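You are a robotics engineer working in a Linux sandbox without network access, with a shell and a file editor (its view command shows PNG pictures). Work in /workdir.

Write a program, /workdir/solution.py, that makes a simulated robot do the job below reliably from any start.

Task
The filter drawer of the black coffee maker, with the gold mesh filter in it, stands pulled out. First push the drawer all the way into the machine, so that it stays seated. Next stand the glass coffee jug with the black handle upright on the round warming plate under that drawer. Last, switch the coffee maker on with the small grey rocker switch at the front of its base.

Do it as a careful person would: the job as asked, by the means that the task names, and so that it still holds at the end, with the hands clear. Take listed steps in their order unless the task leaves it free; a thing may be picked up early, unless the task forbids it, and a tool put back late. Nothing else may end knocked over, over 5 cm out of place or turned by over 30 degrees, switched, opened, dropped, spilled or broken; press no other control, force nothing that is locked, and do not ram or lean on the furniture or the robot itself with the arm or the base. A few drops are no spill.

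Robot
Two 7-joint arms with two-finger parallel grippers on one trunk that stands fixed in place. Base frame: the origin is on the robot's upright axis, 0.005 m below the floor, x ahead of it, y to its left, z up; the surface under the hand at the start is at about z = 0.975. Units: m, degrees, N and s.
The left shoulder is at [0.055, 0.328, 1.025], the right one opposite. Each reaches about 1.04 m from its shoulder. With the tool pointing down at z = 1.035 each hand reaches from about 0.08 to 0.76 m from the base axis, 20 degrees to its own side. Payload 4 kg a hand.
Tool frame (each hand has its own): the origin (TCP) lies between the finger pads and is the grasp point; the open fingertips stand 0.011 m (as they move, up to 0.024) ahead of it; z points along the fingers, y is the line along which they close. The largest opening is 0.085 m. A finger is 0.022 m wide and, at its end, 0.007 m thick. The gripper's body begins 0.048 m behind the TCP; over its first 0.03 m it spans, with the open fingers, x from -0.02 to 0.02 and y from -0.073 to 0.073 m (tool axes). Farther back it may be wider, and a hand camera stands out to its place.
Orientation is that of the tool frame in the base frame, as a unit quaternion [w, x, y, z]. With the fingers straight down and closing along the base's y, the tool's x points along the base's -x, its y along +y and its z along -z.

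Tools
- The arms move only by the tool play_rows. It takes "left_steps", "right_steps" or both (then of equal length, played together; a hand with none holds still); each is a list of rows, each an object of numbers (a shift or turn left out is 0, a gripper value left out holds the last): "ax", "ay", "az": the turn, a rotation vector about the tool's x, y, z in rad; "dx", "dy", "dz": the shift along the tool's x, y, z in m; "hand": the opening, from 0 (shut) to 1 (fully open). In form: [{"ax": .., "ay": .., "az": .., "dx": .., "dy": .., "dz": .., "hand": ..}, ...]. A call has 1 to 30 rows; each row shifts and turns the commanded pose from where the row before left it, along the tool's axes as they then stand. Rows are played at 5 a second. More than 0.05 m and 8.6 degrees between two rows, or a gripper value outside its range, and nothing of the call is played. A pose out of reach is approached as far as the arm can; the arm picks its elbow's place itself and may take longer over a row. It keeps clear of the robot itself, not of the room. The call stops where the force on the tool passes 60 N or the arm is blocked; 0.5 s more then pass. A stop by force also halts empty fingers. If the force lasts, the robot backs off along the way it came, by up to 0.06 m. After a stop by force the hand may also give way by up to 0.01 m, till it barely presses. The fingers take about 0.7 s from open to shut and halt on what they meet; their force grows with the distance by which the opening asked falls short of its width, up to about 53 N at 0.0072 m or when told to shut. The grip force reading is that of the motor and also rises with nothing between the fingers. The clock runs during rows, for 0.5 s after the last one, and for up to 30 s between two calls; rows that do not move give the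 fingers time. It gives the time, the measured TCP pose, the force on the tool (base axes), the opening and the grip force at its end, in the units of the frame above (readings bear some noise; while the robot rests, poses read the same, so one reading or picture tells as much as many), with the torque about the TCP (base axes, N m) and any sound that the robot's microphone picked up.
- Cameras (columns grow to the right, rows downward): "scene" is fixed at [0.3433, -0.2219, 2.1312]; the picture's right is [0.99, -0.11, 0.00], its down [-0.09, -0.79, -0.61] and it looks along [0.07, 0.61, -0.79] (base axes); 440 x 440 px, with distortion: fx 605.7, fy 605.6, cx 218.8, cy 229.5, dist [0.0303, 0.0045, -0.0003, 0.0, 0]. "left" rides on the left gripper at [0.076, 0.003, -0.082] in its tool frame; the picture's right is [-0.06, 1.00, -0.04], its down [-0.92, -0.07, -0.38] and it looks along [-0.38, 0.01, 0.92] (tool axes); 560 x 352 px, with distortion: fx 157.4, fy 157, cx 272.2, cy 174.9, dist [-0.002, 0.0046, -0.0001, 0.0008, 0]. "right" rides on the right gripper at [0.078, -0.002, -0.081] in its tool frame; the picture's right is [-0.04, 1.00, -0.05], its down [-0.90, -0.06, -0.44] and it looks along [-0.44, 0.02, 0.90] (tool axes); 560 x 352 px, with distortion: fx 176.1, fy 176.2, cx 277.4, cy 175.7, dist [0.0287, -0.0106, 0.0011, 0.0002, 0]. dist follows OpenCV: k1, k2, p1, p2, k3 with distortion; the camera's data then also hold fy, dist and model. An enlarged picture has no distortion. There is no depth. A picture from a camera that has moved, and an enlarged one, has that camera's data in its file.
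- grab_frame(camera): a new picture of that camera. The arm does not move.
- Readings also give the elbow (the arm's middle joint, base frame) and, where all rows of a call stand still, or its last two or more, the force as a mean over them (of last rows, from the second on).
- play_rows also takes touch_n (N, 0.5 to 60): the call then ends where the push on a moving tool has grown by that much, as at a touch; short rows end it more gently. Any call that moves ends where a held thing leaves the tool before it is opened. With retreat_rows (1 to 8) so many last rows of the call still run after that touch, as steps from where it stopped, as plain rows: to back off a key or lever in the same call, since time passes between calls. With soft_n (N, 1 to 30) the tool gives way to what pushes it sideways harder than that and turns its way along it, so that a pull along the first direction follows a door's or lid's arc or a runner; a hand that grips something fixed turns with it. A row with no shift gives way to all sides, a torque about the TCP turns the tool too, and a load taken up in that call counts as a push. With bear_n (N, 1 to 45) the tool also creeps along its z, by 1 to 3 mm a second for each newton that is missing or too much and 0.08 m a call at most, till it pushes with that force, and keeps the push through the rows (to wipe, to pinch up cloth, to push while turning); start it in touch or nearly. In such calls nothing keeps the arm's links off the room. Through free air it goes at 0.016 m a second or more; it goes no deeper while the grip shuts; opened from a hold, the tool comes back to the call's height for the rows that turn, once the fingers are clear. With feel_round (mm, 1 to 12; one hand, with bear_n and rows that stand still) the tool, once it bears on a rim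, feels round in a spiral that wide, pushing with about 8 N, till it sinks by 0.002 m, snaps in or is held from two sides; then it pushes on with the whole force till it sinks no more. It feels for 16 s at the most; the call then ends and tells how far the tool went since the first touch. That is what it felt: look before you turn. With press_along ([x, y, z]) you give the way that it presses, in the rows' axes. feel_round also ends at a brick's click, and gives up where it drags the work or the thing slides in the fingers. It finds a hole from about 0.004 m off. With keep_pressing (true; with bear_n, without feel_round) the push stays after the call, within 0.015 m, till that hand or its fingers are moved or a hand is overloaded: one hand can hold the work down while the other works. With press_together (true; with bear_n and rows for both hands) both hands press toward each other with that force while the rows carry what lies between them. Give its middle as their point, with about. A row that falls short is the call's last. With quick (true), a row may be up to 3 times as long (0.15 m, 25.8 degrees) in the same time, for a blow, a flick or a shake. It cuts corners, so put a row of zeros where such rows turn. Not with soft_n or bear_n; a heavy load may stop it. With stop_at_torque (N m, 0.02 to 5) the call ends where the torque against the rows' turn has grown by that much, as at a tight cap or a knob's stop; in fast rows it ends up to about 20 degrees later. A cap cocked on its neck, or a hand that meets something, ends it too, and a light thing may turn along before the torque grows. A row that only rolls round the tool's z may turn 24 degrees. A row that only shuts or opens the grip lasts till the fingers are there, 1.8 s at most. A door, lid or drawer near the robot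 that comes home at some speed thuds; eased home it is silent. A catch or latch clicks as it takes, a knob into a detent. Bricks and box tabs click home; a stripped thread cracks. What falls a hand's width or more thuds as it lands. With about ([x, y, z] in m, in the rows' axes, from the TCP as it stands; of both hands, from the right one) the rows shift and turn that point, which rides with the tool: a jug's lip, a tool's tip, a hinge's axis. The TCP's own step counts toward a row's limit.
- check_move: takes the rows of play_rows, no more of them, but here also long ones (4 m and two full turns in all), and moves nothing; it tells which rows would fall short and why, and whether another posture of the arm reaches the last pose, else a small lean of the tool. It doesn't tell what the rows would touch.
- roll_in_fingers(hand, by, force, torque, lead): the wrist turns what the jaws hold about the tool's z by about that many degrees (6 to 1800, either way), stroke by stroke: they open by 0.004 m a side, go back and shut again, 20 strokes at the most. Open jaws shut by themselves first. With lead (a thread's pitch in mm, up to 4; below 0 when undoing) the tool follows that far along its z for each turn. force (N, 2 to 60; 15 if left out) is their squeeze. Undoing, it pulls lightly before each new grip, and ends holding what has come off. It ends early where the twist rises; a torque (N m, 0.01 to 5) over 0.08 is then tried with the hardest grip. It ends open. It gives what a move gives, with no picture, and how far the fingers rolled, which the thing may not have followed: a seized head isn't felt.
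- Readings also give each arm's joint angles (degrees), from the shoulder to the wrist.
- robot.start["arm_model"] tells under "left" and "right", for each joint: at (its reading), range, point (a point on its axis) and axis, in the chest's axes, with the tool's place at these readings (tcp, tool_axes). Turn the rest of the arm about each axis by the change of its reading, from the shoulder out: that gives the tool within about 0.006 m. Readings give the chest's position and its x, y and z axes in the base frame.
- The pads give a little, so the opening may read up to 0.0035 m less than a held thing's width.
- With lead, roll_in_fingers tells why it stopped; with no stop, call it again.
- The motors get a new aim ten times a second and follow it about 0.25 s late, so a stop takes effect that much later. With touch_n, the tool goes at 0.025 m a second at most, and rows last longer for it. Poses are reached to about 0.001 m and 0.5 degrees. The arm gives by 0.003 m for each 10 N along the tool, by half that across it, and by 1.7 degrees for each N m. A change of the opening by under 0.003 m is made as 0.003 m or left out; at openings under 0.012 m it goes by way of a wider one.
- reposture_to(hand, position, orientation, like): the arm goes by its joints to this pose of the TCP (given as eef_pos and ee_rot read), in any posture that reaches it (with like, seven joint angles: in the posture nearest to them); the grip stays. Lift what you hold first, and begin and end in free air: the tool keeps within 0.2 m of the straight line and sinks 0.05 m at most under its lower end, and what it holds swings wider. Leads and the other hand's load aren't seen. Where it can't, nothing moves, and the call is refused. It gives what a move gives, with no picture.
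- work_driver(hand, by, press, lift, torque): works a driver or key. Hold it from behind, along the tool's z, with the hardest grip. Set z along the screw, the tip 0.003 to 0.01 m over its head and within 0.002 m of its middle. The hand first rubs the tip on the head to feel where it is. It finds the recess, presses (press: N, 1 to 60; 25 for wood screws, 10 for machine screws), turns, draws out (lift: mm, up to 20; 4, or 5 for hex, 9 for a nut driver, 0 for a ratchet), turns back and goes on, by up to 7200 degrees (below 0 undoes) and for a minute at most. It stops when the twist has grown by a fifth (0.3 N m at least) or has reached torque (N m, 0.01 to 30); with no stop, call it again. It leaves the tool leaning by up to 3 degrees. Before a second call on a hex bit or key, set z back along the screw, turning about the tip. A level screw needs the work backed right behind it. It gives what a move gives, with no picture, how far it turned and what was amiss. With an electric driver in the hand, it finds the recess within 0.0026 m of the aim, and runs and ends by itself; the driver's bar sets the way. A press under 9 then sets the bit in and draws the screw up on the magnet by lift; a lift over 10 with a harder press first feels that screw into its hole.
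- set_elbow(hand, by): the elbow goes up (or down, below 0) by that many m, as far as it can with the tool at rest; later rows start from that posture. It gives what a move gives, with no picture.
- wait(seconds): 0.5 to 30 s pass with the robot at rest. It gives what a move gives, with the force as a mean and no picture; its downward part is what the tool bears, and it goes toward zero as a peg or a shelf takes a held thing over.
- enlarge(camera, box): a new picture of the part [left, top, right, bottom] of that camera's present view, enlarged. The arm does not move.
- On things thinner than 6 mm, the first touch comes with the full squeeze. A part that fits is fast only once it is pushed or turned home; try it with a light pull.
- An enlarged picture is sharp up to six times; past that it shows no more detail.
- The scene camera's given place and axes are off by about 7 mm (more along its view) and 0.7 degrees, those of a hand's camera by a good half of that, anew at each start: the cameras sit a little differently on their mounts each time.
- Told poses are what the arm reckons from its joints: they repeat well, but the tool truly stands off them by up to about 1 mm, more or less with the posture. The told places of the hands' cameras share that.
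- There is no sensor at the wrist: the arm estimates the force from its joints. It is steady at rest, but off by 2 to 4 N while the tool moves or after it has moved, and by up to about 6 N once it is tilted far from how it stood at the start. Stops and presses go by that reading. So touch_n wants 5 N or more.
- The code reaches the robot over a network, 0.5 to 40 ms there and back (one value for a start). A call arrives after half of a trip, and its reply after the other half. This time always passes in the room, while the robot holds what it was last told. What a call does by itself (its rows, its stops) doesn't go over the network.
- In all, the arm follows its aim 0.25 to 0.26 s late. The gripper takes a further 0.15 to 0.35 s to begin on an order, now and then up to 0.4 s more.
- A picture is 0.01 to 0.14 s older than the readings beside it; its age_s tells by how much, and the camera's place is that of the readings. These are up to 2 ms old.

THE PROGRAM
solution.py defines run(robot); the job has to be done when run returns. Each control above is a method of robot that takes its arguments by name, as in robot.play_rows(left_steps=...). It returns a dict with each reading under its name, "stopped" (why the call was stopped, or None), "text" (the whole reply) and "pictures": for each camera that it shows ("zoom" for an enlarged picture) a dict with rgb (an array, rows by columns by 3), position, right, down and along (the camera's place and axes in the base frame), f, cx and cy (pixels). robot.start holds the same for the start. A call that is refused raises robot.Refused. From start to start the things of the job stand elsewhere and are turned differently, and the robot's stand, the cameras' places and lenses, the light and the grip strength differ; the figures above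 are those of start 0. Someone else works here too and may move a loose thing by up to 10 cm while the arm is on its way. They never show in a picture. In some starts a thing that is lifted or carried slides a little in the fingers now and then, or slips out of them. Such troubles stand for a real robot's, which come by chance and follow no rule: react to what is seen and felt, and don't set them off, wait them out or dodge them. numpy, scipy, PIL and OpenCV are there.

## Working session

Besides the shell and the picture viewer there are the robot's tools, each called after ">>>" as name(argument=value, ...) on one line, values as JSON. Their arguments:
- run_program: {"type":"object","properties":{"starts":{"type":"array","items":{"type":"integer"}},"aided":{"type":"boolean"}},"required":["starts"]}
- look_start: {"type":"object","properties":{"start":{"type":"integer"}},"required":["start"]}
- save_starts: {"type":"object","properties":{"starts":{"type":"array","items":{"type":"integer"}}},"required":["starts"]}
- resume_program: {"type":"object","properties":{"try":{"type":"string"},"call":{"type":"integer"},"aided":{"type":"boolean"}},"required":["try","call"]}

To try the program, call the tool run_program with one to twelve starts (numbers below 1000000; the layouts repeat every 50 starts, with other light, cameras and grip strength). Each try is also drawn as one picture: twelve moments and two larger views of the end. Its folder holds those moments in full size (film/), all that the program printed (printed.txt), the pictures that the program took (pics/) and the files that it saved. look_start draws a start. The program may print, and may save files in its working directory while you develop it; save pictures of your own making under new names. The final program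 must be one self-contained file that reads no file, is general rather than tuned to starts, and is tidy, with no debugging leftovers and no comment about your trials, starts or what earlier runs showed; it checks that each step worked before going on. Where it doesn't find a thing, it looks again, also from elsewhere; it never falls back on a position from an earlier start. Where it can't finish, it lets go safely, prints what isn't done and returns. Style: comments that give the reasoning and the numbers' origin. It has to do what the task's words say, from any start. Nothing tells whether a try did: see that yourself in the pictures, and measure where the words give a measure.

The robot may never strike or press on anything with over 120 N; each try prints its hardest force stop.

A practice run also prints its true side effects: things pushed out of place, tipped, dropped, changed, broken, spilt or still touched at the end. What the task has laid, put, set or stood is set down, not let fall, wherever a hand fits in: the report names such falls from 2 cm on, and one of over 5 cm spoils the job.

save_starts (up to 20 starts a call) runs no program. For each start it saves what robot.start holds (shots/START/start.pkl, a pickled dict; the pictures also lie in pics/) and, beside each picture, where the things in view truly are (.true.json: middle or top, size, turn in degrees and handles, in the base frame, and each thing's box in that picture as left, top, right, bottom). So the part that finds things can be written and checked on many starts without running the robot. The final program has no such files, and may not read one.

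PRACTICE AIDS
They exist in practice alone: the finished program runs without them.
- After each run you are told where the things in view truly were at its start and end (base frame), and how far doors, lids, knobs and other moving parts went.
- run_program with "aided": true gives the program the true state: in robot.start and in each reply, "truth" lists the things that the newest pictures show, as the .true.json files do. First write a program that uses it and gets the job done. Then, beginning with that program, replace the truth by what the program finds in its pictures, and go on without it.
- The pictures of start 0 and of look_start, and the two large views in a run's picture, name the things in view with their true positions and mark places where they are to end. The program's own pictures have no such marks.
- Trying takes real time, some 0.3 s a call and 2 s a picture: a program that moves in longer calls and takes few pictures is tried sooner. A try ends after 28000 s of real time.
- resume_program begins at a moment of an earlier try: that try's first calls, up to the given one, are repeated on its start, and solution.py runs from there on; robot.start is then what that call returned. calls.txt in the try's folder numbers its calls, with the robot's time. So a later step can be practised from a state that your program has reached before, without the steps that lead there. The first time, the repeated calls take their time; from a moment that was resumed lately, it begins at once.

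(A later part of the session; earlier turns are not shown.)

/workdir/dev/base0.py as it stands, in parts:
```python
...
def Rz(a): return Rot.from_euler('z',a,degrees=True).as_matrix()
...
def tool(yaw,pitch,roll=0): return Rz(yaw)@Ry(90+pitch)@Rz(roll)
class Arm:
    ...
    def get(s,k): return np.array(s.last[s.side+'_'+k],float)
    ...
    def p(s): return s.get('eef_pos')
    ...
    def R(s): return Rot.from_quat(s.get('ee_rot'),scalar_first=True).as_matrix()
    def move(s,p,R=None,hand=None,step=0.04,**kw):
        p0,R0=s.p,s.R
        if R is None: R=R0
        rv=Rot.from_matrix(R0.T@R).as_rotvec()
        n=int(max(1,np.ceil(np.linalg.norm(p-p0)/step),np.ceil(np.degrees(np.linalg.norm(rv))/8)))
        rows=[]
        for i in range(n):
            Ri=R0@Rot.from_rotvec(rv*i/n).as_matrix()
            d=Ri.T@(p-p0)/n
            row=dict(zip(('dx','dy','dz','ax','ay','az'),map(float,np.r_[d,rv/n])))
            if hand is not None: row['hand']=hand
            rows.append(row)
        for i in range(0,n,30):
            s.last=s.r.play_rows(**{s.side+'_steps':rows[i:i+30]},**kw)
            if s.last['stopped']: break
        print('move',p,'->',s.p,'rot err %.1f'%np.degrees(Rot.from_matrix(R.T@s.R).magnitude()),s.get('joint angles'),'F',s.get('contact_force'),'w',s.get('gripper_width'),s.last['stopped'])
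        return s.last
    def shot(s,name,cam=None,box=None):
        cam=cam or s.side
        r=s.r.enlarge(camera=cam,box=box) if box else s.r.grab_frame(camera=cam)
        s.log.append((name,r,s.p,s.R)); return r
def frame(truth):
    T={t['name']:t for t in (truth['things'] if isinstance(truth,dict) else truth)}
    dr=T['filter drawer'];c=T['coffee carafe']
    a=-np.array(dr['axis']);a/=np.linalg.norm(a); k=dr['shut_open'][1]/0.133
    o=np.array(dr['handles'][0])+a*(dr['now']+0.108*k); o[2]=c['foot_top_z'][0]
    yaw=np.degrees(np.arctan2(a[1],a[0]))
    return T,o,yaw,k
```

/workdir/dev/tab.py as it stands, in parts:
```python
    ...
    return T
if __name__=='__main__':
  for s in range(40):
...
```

View /workdir/dev/v.png

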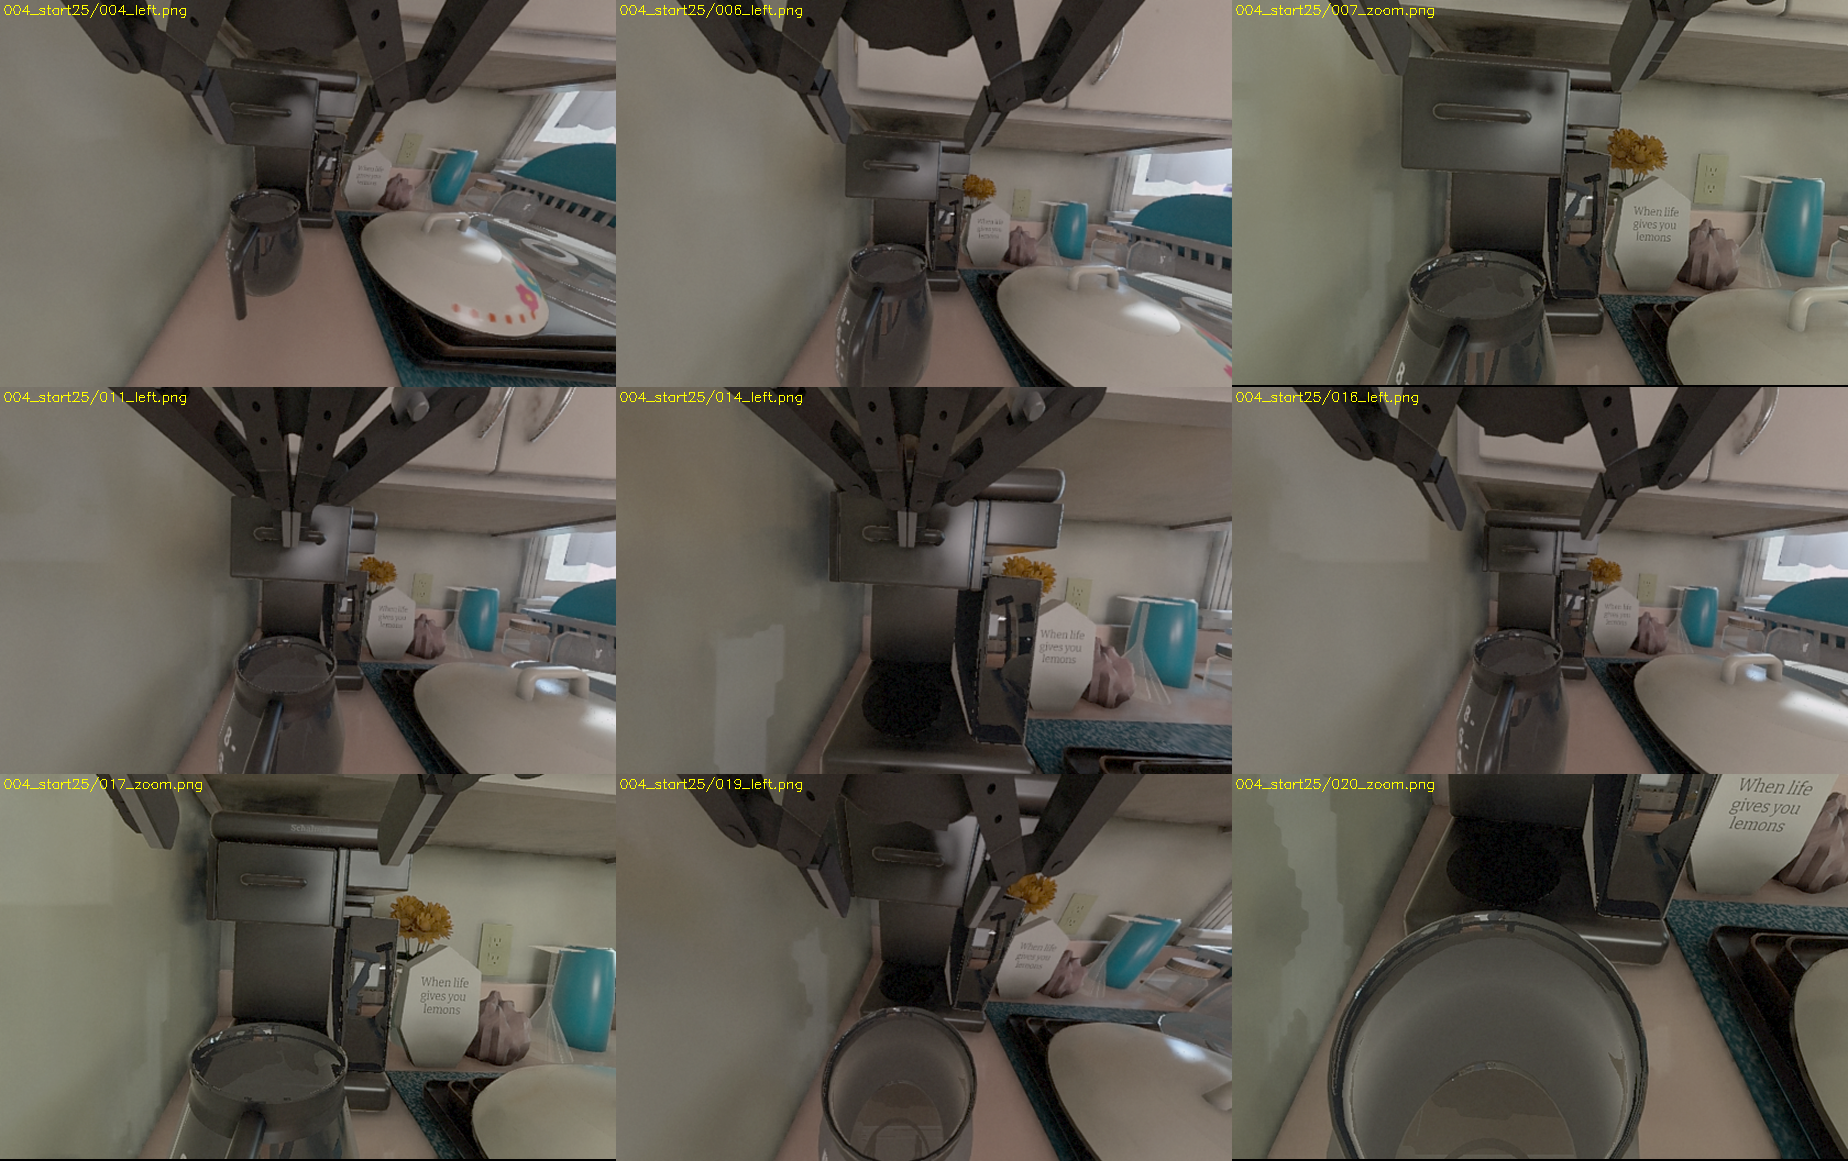

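```bash
cd /workdir && cat >> dev/base0.py <<'E'
def project(c,P):
    d=np.atleast_2d(P)-c['position']; z=d@c['along']; x=d@c['right']/z; y=d@c['down']/z
    if 'dist' in c:
        k1,k2,p1,p2,k3=c['dist']; r2=x*x+y*y; g=1+k1*r2+k2*r2*r2
        x,y=x*g+2*p1*x*y+p2*(r2+2*x*x),y*g+p1*(r2+2*y*y)+2*p2*x*y
    return np.c_[c['f']*x+c['cx'],c.get('fy',c['f'])*y+c['cy']]
def zoom_at(a,name,P,rad,cam=None,full=None):
    cam=cam or a.side
    if cam=='scene': c=a.r.start['pictures']['scene']
    else:
        c0=a.r.start['pictures'][cam]; R0=Rot.from_quat(a.r.start[cam+'_ee_rot'],scalar_first=True).as_matrix(); D=a.R@R0.T
        c=dict(c0); c['position']=a.p+D@(c0['position']-a.r.start[cam+'_eef_pos'])
        for k in ('right','down','along'): c[k]=D@c0[k]
    H,W=c['rgb'].shape[:2]
    uv=project(c,P+rad*np.array([c['right'],-c['right'],c['down'],-c['down']]))
    m=uv.mean(0); s=min(1,max(np.ptp(uv[:,0])/W,np.ptp(uv[:,1])/H,1/6))
    l=np.clip(m[0]-s*W/2,0,W-s*W); t=np.clip(m[1]-s*H/2,0,H-s*H)
    return a.shot(name,cam,[int(l),int(t),int(l+s*W),int(t+s*H)])
E
cat dev/base0.py > solution.py; cat >> solution.py <<'E'
def run(robot):
    T,o,yaw,k=frame(robot.start['truth'])
    W=lambda x,y,z:o+Rz(yaw)@np.array([x,y,z])*k
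    a=Arm(robot,'left'); b=Arm(robot,'right'); b.log=a.log
    J=np.array(T['coffee carafe']['centre']); now=T['filter drawer']['now']/k
    a.move(a.p+[-0.02,0,0.1])
    a.move(W(-0.33,-0.1,0.27),tool(yaw+10,50)); a.shot('a'); zoom_at(a,'a_dr',W(-0.08-now,0,0.26),0.08); zoom_at(a,'a_base',W(-0.08,-0.04,0.03),0.1);zoom_at(a,'a_jug',J,0.11)
    zoom_at(a,'s_jug',J,0.12,'scene'); zoom_at(a,'s_dr',W(-0.03-now,0,0.26),0.12,'scene'); zoom_at(a,'s_all',W(-0.2,0,0.15),0.28,'scene')
    b.move(b.p+[0,0,0.15]); b.move(W(-0.3,-0.42,0.27),tool(yaw+80,35)); b.shot('r'); zoom_at(b,'r_hand',a.p-a.R[:,2]*0.1,0.16); zoom_at(b,'r_jug',J,0.1); zoom_at(b,'r_dr',W(-0.03-now,0,0.26),0.08); zoom_at(b,'r_base',W(-0.08,-0.04,0.03),0.1); zoom_at(b,'r_all',W(-0.05,0,0.2),0.25)
    a.move(W(-0.3,-0.0,0.31),tool(yaw,30)); a.shot('b'); zoom_at(a,'b_dr',W(-0.08-now,0,0.26),0.08); zoom_at(a,'b_base',W(-0.08,-0.04,0.03),0.1)
    a.move(W(-0.108-now-0.05,0,0.285),tool(yaw,30),hand=0)
    for x in np.arange(-0.108-now-0.04,-0.125,0.01):
        r=a.move(W(x,0,0.285),tool(yaw,30),step=0.01); print([l for l in r['text'].split('\n') if 'heard' in l])
        r=a.shot('p'); print([(t['now'],t['handles']) for t in r['truth'] if t['name']=='filter drawer'])
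    zoom_at(b,'r_push',a.p,0.08)
    a.move(W(-0.25,0,0.285),tool(yaw,35),hand=1); a.shot('e'); zoom_at(a,'e_dr',W(-0.08,-0.03,0.26),0.1); zoom_at(a,'e_base',W(-0.08,-0.04,0.03),0.1)
    zoom_at(b,'r_dr2',W(-0.08,0,0.26),0.1)
    a.move(W(-0.2,-0.1,0.26),tool(yaw+35,50))
    a.move(W(-0.16,-0.06,0.12),tool(yaw+35,50)); a.shot('f'); zoom_at(a,'f_sw',W(-0.1,0,0.02),0.03); zoom_at(a,'f_base',W(-0.05,-0.02,0.03),0.1)
    pickle.dump(a.log,open('log.pkl','wb'))
E
```

```text
(no output)
```

>>> run_program(starts=[0], aided=true)

```text
start 0: the program ran to its end; ended at 31 s after 61 calls; force stops 0; side effects: none; picture: runs/005_start0/film.png
truly, at the start (base frame, m): filter drawer middle [0.543, 0.438, 1.231], slid to 0.114 (shut 0.0, open 0.133); coffee carafe middle [0.377, 0.472, 1.05], turned 63.0 degrees; warming plate top [0.683, 0.438, 1.018], turned -90.0 degrees; coffee maker switch middle [0.587, 0.438, 0.996], turned to -12.0 degrees (shut -12.0, open 12.0); floral pot lid middle [0.455, 0.136, 1.085], turned -90.0 degrees; mesh coffee filter middle [0.566, 0.438, 1.246], turned -90.0 degrees; glass turntable plate middle [0.471, -0.109, 1.047], turned -90.0 degrees; glass turntable plate middle [0.471, -0.105, 1.036], turned -90.0 degrees; plastic bowl lid middle [0.661, -0.4, 1.116], turned 90.0 degrees; stemless wine glass middle [0.66, -0.27, 1.038], turned -90.0 degrees; water tank middle [0.685, 0.315, 1.119], turned -90.0 degrees; dish rack middle [0.64, -0.518, 1.054], turned -90.0 degrees; round storage lid middle [0.606, -0.59, 1.068], turned -90.0 degrees; wooden drain board middle [0.646, -0.516, 0.981], turned -90.0 degrees; baking sheet middle [0.471, -0.008, 1.016], turned -89.0 degrees; drying mat middle [0.497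, -0.026, 0.978], turned -90.0 degrees
truly, at the end (base frame, m): filter drawer middle [0.659, 0.44, 1.231], slid to 0.0 (shut 0.0, open 0.133); coffee carafe middle [0.377, 0.472, 1.05], turned 63.0 degrees; warming plate top [0.685, 0.44, 1.018], turned -91.0 degrees; coffee maker switch middle [0.589, 0.441, 0.996], turned to -12.0 degrees (shut -12.0, open 12.0); water tank middle [0.686, 0.317, 1.119], turned -91.0 degrees; floral pot lid middle [0.455, 0.136, 1.085], turned -90.0 degrees; coffee maker middle [0.719, 0.401, 1.156], turned -91.0 degrees; glass turntable plate middle [0.471, -0.109, 1.047], turned -90.0 degrees; baking sheet middle [0.471, -0.008, 1.016], turned -89.0 degrees; glass turntable plate middle [0.471, -0.105, 1.036], turned -90.0 degrees; baking sheet middle [0.471, -0.004, 1.004], turned -90.0 degrees; baking sheet middle [0.471, 0.0, 0.991], turned -92.0 degrees; drying mat middle [0.497, -0.026, 0.978], turned -90.0 degrees; little wooden sign middle [0.732, 0.161, 1.078], turned -90.0 degrees; vase of yellow flowers middle [0.816, 0.165, 1.119], turned -90.0 degrees; coffee maker cord middle [0.881, 0.235, 1.014]
truly, parts that move: filter drawer slides from 0 (shut) to 133 (open) mm: 114 at the start, -0 to 114 on the way, 0 at the end; coffee maker switch turns from -12 (shut) to 12 (open) degrees: -12 at the start, -12 to -12 on the way, -12 at the end
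0.6] w 0.0 None
[]
[(0.1058, [[0.469, 0.438, 1.253]])]
move [0.451 0.438 1.26 ] -> [0.4508 0.4383 1.2596] rot err 0.2 [ -62.1  -21.5  -11.3  111.4  -57.9   57.3 -111.1] F [-1.1  2.5  0.2] w 0.0 None
[]
[(0.0946, [[0.48, 0.438, 1.253]])]
move [0.461 0.438 1.26 ] -> [0.4613 0.4382 1.2596] rot err 0.2 [ -62.1  -20.4  -13.1  110.6  -57.7   55.6 -112.1] F [-0.3  1.9 -0.8] w 0.0 None
[]
[(0.0839, [[0.491, 0.438, 1.253]])]
move [0.471 0.438 1.26 ] -> [0.4711 0.4382 1.2602] rot err 0.4 [ -61.8  -19.4  -14.4  110.2  -58.3   54.  -112.7] F [ 0.   4.2 -0.6] w 0.0 None
[]
[(0.0745, [[0.5, 0.438, 1.253]])]
move [0.481 0.438 1.26 ] -> [0.4809 0.437  1.2608] rot err 0.3 [ -61.9  -18.5  -16.5  109.1  -57.3   52.3 -114. ] F [0.  1.4 1.2] w 0.0 None
[]
[(0.0648, [[0.51, 0.438, 1.253]])]
move [0.491 0.438 1.26 ] -> [0.491  0.4385 1.2598] rot err 0.3 [ -61.8  -17.2  -18.   108.5  -57.1   50.6 -114.6] F [0.6 0.9 0.7] w 0.0 None
[]
[(0.0542, [[0.52, 0.438, 1.253]])]
move [0.501 0.438 1.26 ] -> [0.5008 0.4383 1.2596] rot err 0.3 [ -61.7  -16.   -19.6  107.6  -56.6   49.2 -116. ] F [-0.8  4.3  0.7] w 0.0 None
[]
[(0.0445, [[0.53, 0.438, 1.253]])]
move [0.511 0.438 1.26 ] -> [0.5114 0.4374 1.2601] rot err 0.3 [ -61.6  -14.8  -21.4  106.7  -56.    47.6 -117.2] F [ 0.3  1.3 -0.5] w 0.0 None
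[]
[(0.0344, [[0.54, 0.438, 1.253]])]
move [0.521 0.438 1.26 ] -> [0.5208 0.438  1.2605] rot err 0.3 [ -61.5  -13.7  -22.9  105.9  -55.2   45.8 -117.8] F [0.6 1.4 0.4] w 0.0 None
[]
[(0.025, [[0.55, 0.438, 1.253]])]
move [0.531 0.438 1.26 ] -> [0.5308 0.4384 1.2597] rot err 0.3 [ -61.2  -12.2  -24.3  105.1  -54.8   44.2 -118.7] F [-1.3  1.6  0. ] w 0.0 None
[]
[(0.0146, [[0.56, 0.438, 1.253]])]
move [0.541 0.438 1.26 ] -> [0.5408 0.4383 1.2597] rot err 0.2 [ -61.1  -11.   -26.   104.1  -53.5   42.6 -120.4] F [-1.1  1.5  0.4] w 0.0 None
[]
[(0.0047, [[0.57, 0.438, 1.253]])]
move [0.551 0.438 1.26 ] -> [0.5484 0.4397 1.2613] rot err 0.5 [ -61.1  -10.1  -27.6  103.1  -51.8   40.9 -122. ] F [-8.7  3.1 -1.4] w 0.0 None
['heard: thud']
[(-0.0, [[0.577, 0.441, 1.253]])]
move [0.433 0.438 1.26 ] -> [0.4363 0.4363 1.2589] rot err 0.4 [ -63.9  -21.4  -12.   107.1  -51.4   63.  -117.2] F [ 2.2  1.8 -0.7] w 0.0848 None
move [0.483 0.338 1.235] -> [0.483  0.3388 1.2336] rot err 0.5 [-105.3  -47.   -46.    88.4  -46.    82.4 -169.1] F [ 2.1  1.1 -0.7] w 0.0848 None
move [0.523 0.378 1.095] -> [0.5222 0.3768 1.0956] rot err 0.4 [-113.1  -54.4  -58.2  107.8  -60.4   66.3 -156.4] F [ 1.6 -0.6 -1.2] w 0.0848 None
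```

```bash
cd /workdir && cat > dev/lg.py <<'E'
import sys,cv2,numpy as np,pickle
def load(run): return {n:(list(r['pictures'].values())[0],r.get('truth'),p,R) for n,r,p,R in pickle.load(open(f'/workdir/runs/{run}/log.pkl','rb'))}
def show(ims,cols,out='/workdir/dev/v.png'):
    H=max(i.shape[0] for i in ims);W=max(i.shape[1] for i in ims)
    S=np.zeros((H*-(-len(ims)//cols),W*cols,3),np.uint8)
    for n,i in enumerate(ims): S[n//cols*H:n//cols*H+i.shape[0],n%cols*W:n%cols*W+i.shape[1]]=i
    cv2.imwrite(out,S)
def bright(c,sc=1,g=0.6):
    i=(255*(c['rgb'][:,:,::-1]/255.)**g).astype(np.uint8)
    return cv2.resize(i,None,fx=sc,fy=sc,interpolation=cv2.INTER_CUBIC if sc>1 else cv2.INTER_AREA)
def upright(i,c,name=''):
    if c['down'][2]>0: i=i[::-1,::-1].copy()
    cv2.putText(i,name,(3,14),0,0.45,(0,255,255),1); return i
if __name__=='__main__':
    L=load(sys.argv[1]); cols=int(sys.argv[2]); sc=float(sys.argv[3])
    show([upright(bright(L[n][0],sc),L[n][0],n) for n in sys.argv[4:] or L],cols)
E
python3 dev/lg.py 005_start0 3 1.1 a a_dr a_base a_jug r r_hand r_jug r_dr r_base r_all r_push r_dr2; cp dev/v.png dev/v1.png;  python3 dev/lg.py 005_start0 3 1.1 s_jug s_dr s_all e e_dr e_base f f_sw f_base
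```

```text
(no output)
```

View /workdir/dev/v1.png

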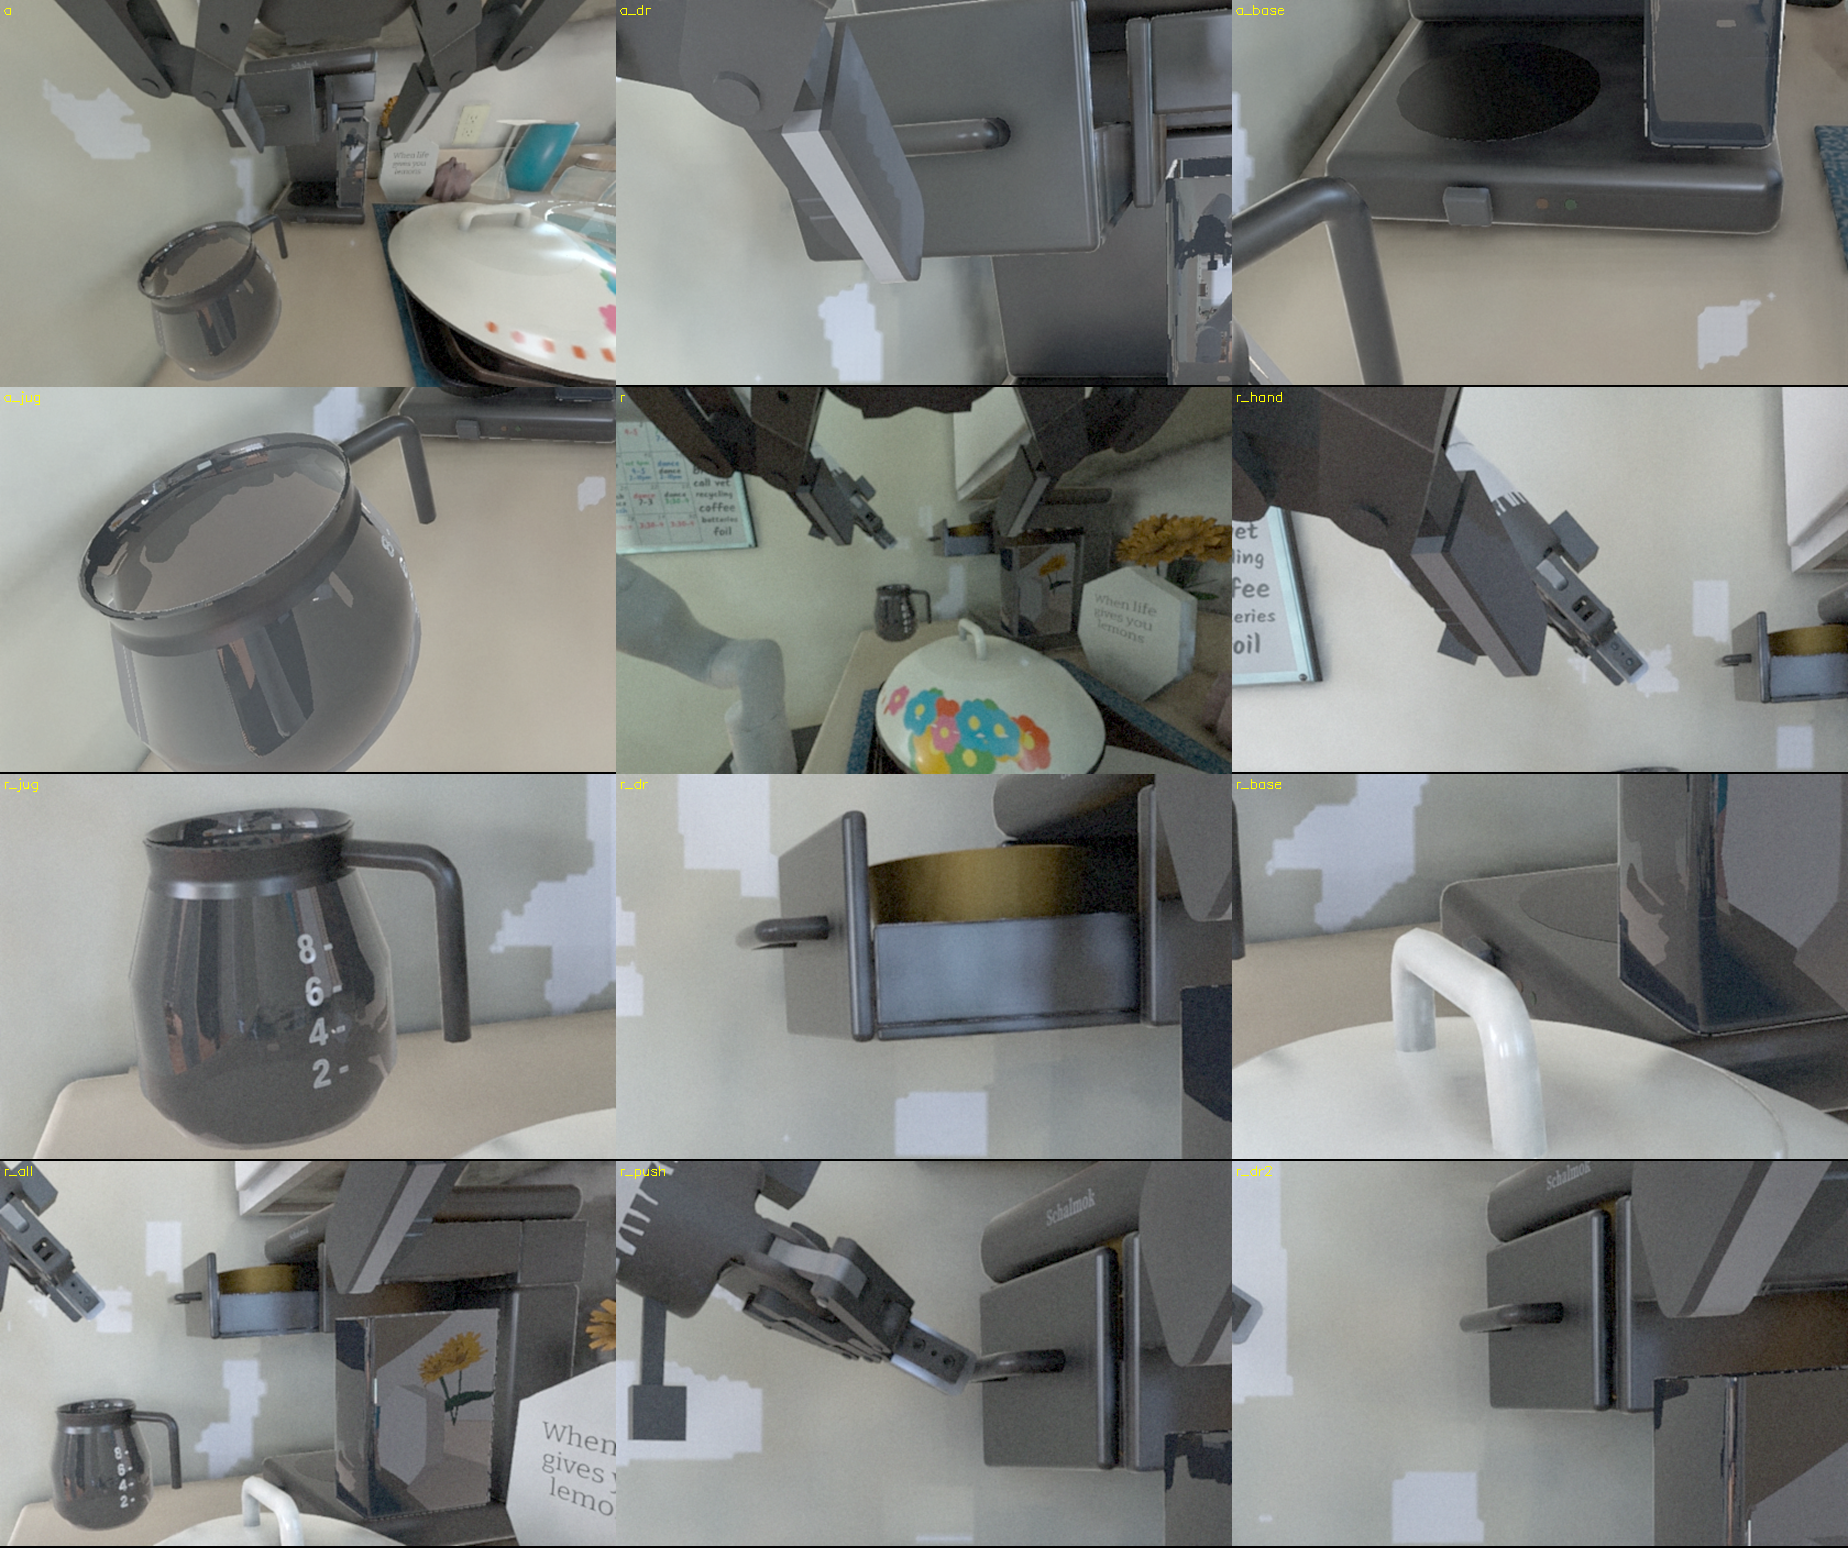

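View /workdir/dev/v.png

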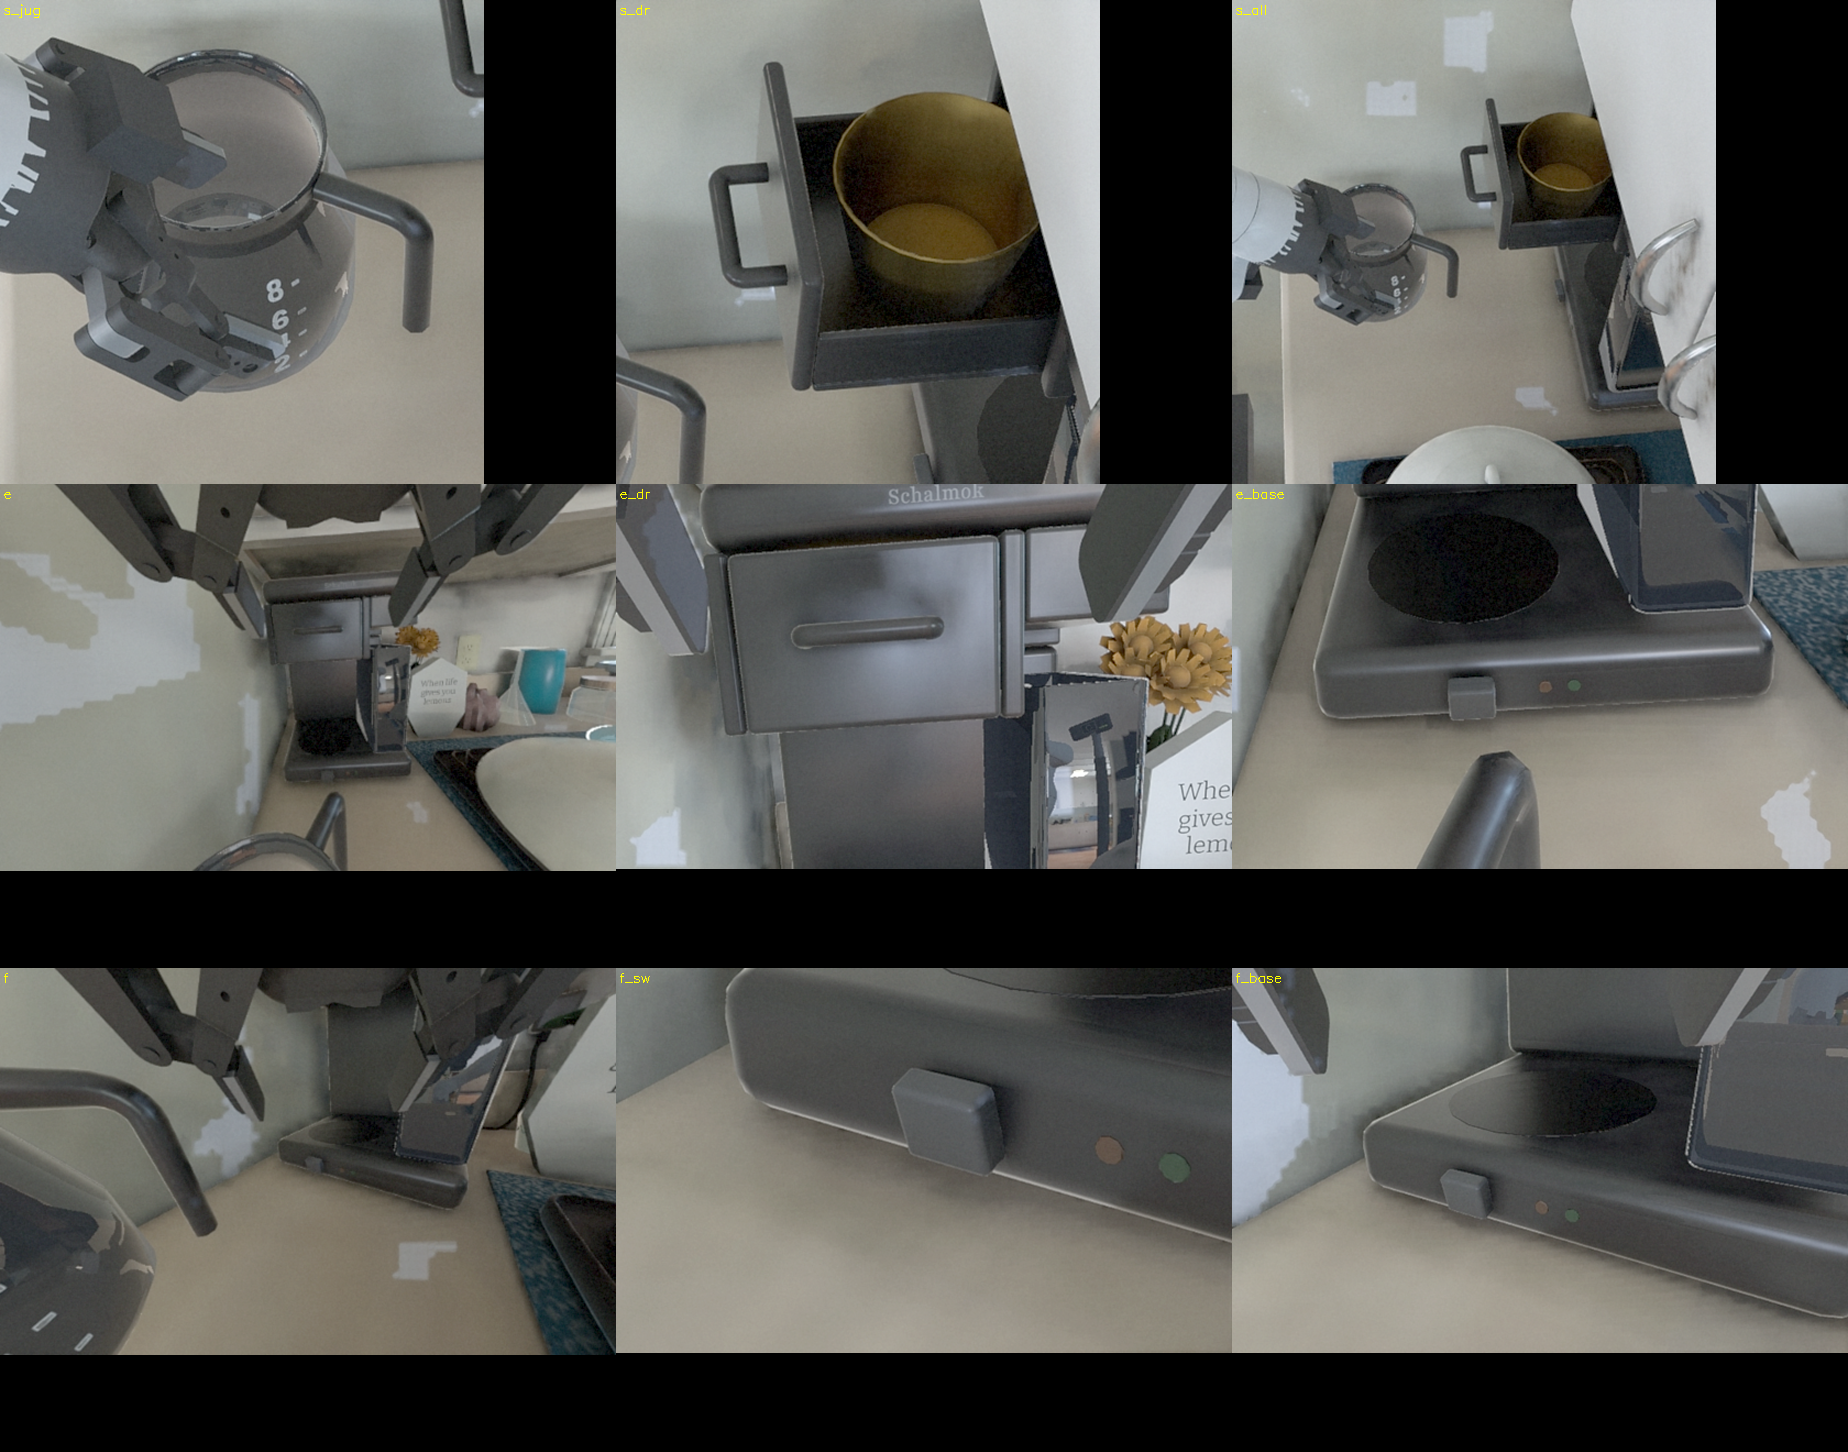

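```bash
cd /workdir && cat > dev/ortho.py <<'E'
import sys; sys.path.insert(0,'/workdir/dev')
from lg import *; from base0 import *
def ortho(c,o,u,v,ur,vr,res=0.00025,name=''):
    us=np.arange(ur[0],ur[1],res); vs=np.arange(vr[1],vr[0],-res)
    U,V=np.meshgrid(us,vs); P=np.array(o)+U[...,None]*np.array(u)+V[...,None]*np.array(v)
    uv=project(c,P.reshape(-1,3)).reshape(*U.shape,2).astype(np.float32)
    i=cv2.remap(bright(c),uv[...,0],uv[...,1],cv2.INTER_CUBIC)
    g=i.copy(); st=0.01 if res<0.0004 else 0.05
    for x in np.arange(np.ceil(ur[0]/st)*st,ur[1],st):
        X=int(round((x-ur[0])/res)); cv2.line(g,(X,0),(X,len(vs)),(0,255,0),1)
    for y in np.arange(np.ceil(vr[0]/st)*st,vr[1],st):
        Y=int(round((vr[1]-y)/res)); cv2.line(g,(0,Y),(len(us),Y),(0,255,0),1)
    i=cv2.addWeighted(i,0.8,g,0.2,0)
    for x in np.arange(np.ceil(ur[0]/st)*st,ur[1],st): cv2.putText(i,'%d'%round(x*100),(int((x-ur[0])/res)-8,len(vs)-4),0,0.38,(0,255,255),1)
    for y in np.arange(np.ceil(vr[0]/st)*st,vr[1],st): cv2.putText(i,'%d'%round(y*100),(2,int((vr[1]-y)/res)+4),0,0.38,(0,255,255),1)
    cv2.putText(i,name,(30,14),0,0.5,(0,0,255),1)
    return i
E
python3 - <<'E'
import sys; sys.path.insert(0,'/workdir/dev')
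from ortho import *
L=load('005_start0'); o=np.array([0.683,0.438,0.975])
d=np.array([np.cos(np.radians(-27)),np.sin(np.radians(-27)),0]); ax=np.array([0.377,0.472,0.975])-0.0235*d
show([ortho(L['r_jug'][0],ax,d,[0,0,1],(-0.085,0.135),(-0.02,0.165),name='jug'),
 ortho(L['a_base'][0],o+[-0.093,0,0],[0,-1,0],[0,0,1],(-0.1,0.18),(-0.03,0.15),res=0.0003,name='base front'),
 ortho(L['b_dr'][0],o+[-0.083-0.114,0,0],[0,-1,0],[0,0,1],(-0.1,0.12),(0.17,0.35),name='drawer front'),
 ortho(L['r_dr'][0],o+[-0.114,-0.07,0],[1,0,0],[0,0,1],(-0.14,0.09),(0.17,0.35),name='drawer side')],2)
E
```

```text
(no output)
```

View /workdir/dev/v.png

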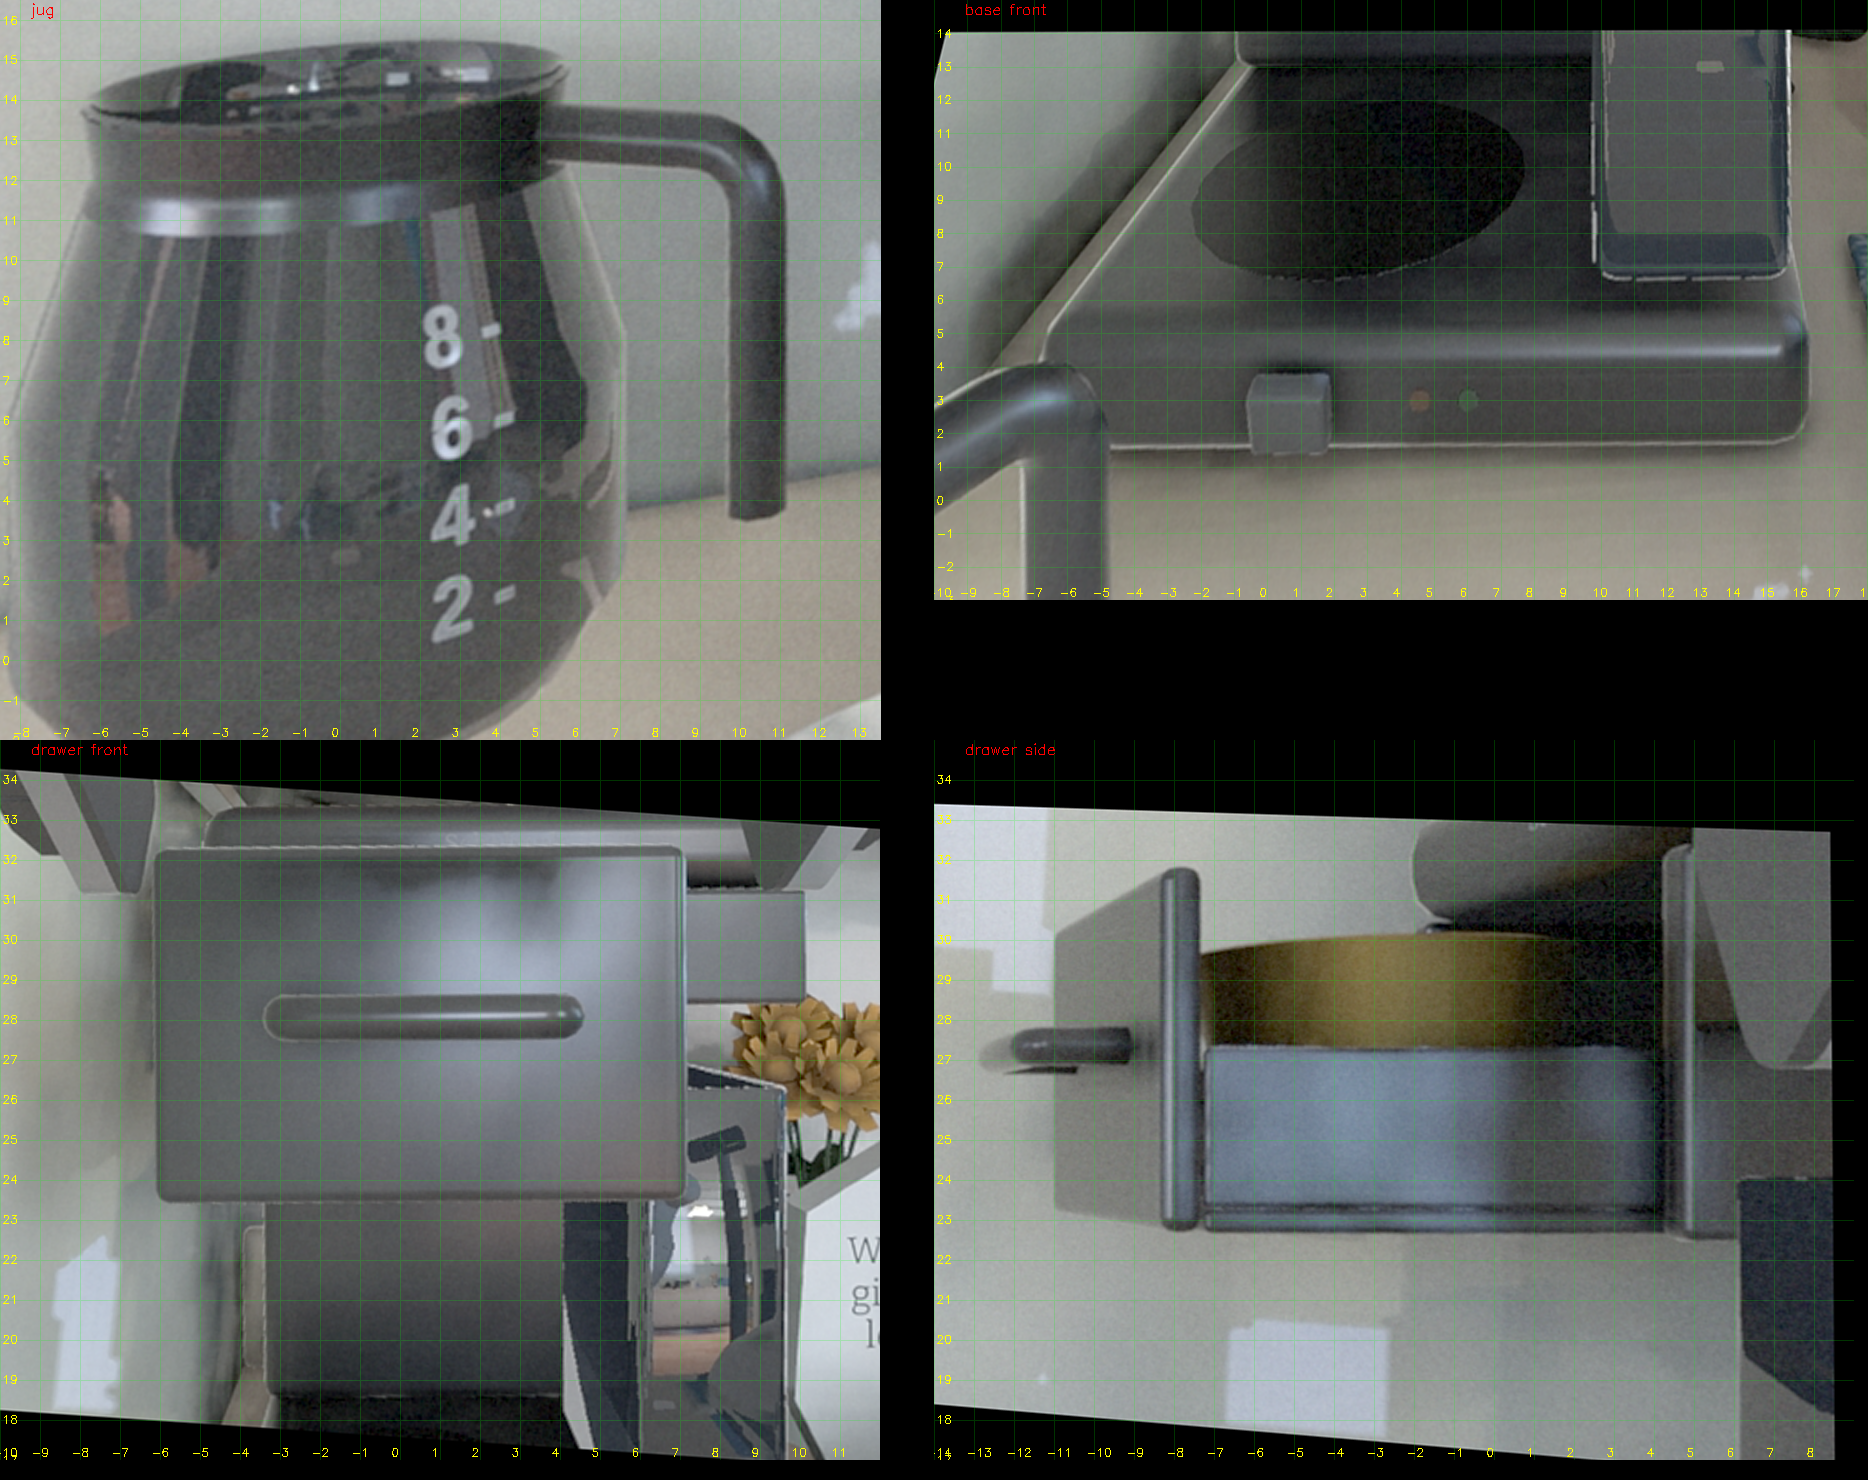

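```bash
cd /workdir && cat >> dev/base0.py <<'E'
def tr(a,*names):
    r=a.r.grab_frame(camera='scene'); T={t['name']:t for t in r['truth']}
    r=a.r.grab_frame(camera=a.side); T.update({t['name']:t for t in r['truth']})
    for n in names: print('   TRUE',{k:v for k,v in T.get(n,{}).items() if k not in('box','size','moves','shut_open')})
    return T
def jugpose(T,k):
    c=T['coffee carafe']; h=c['yaw']-90; d=Rz(h)[:,0]
    return np.r_[(np.array(c['centre'])-0.0235*k*d)[:2],c['foot_top_z'][0]],h
def heard(r): print([l for l in r['text'].split('\n') if 'heard' in l or ':' not in l])
E
cat dev/base0.py > solution.py; cat >> solution.py <<'E'
def run(robot):
    T,o,yaw,k=frame(robot.start['truth'])
    W=lambda x,y,z:o+Rz(yaw)@np.array([x,y,z])*k
    a=Arm(robot,'left'); b=Arm(robot,'right'); b.log=a.log
    now=T['filter drawer']['now']/k; J,h=jugpose(T,k)
    a.move(a.p+[-0.02,0,0.1])
    b.move(b.p+[0,0,0.15]); b.move(W(-0.3,-0.36,0.36),tool(yaw+85,25)); b.shot('r'); zoom_at(b,'r_hand',a.p-a.R[:,2]*0.1,0.16)
    a.move(W(-0.108-now-0.06,0,0.285),tool(yaw,30),hand=0)
    heard(a.move(W(-0.139,0,0.285),tool(yaw,30),step=0.01))
    tr(a,'filter drawer','warming plate')
    a.move(W(-0.3,0,0.285),tool(yaw,50),hand=0.6)
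    G=J+Rz(h)@np.array([0.109,0,0.105])*k; R=tool(h+180,58)
    a.move(G-R[:,2]*0.08,R); a.shot('pre')
    print(robot.check_move(left_steps=[dict(dz=0.08)]))
    a.move(G,R,step=0.02); a.shot('at')
    a.move(G,R,hand=0); a.last=robot.wait(seconds=1); print(a.get('contact_force'),a.get('wrist_torque'),a.get('gripper_width'),a.get('grip_force')); a.shot('shut'); tr(a,'coffee carafe')
    a.move(G+[0,0,0.055],R,step=0.01); a.last=robot.wait(seconds=1); print(a.get('contact_force'),a.get('wrist_torque'),a.get('gripper_width'),a.get('grip_force'));a.shot('lift'); tr(a,'coffee carafe'); zoom_at(b,'r_lift',a.p,0.2)
    G=W(-0.109,0,0.105+0.043); R=tool(yaw,58)
    a.move(G+[-0.1,0,0.012],R,step=0.02); a.shot('in1'); tr(a,'coffee carafe')
    a.move(G+[0,0,0.012],R,step=0.02,touch_n=8); a.shot('in2'); tr(a,'coffee carafe'); zoom_at(b,'r_in',a.p+[0,0,0.1],0.2)
    heard(a.move(G,R,step=0.004)); tr(a,'coffee carafe')
    a.move(G,R,hand=0.6); robot.wait(seconds=0.5); tr(a,'coffee carafe','warming plate')
    a.move(G+[-0.09,0,0],R); a.shot('out')
    R=tool(yaw,55)
    tip=R@np.array([-0.011,0,0.024])
    a.move(W(-0.15,0,0.028)-tip,R,hand=0,step=0.02); a.shot('sw0'); zoom_at(a,'sw0z',W(-0.1,-0.01,0.02),0.04)
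    for x in np.arange(-0.11,-0.094,0.002):
        heard(a.move(W(x,0,0.028)-tip,R,step=0.01)); T=tr(a,'coffee maker switch','coffee carafe')
    zoom_at(a,'sw1z',W(-0.1,-0.01,0.02),0.04); zoom_at(b,'r_sw',W(-0.1,0,0.05),0.06)
    a.move(W(-0.15,0,0.028)-tip,R); zoom_at(a,'sw2z',W(-0.1,-0.01,0.02),0.04)
    a.move(W(-0.25,-0.03,0.2),tool(yaw,70))
    for dq in ([10,0,-10,0,0,0,0],[-20,0,20,0,0,0,0],[0,0,0,0,0,0,0]):
        q=a.get('joint angles')+dq; t=a.last['clock']
        a.last=robot.reposture_to(hand='left',position=a.p.tolist(),orientation=a.get('ee_rot').tolist(),like=q.tolist()); print(q,a.get('joint angles'),a.last['clock']-t,a.p)
    print(a.last['text'])
    pickle.dump(a.log,open('log.pkl','wb'))
E
```

```text
(no output)
```

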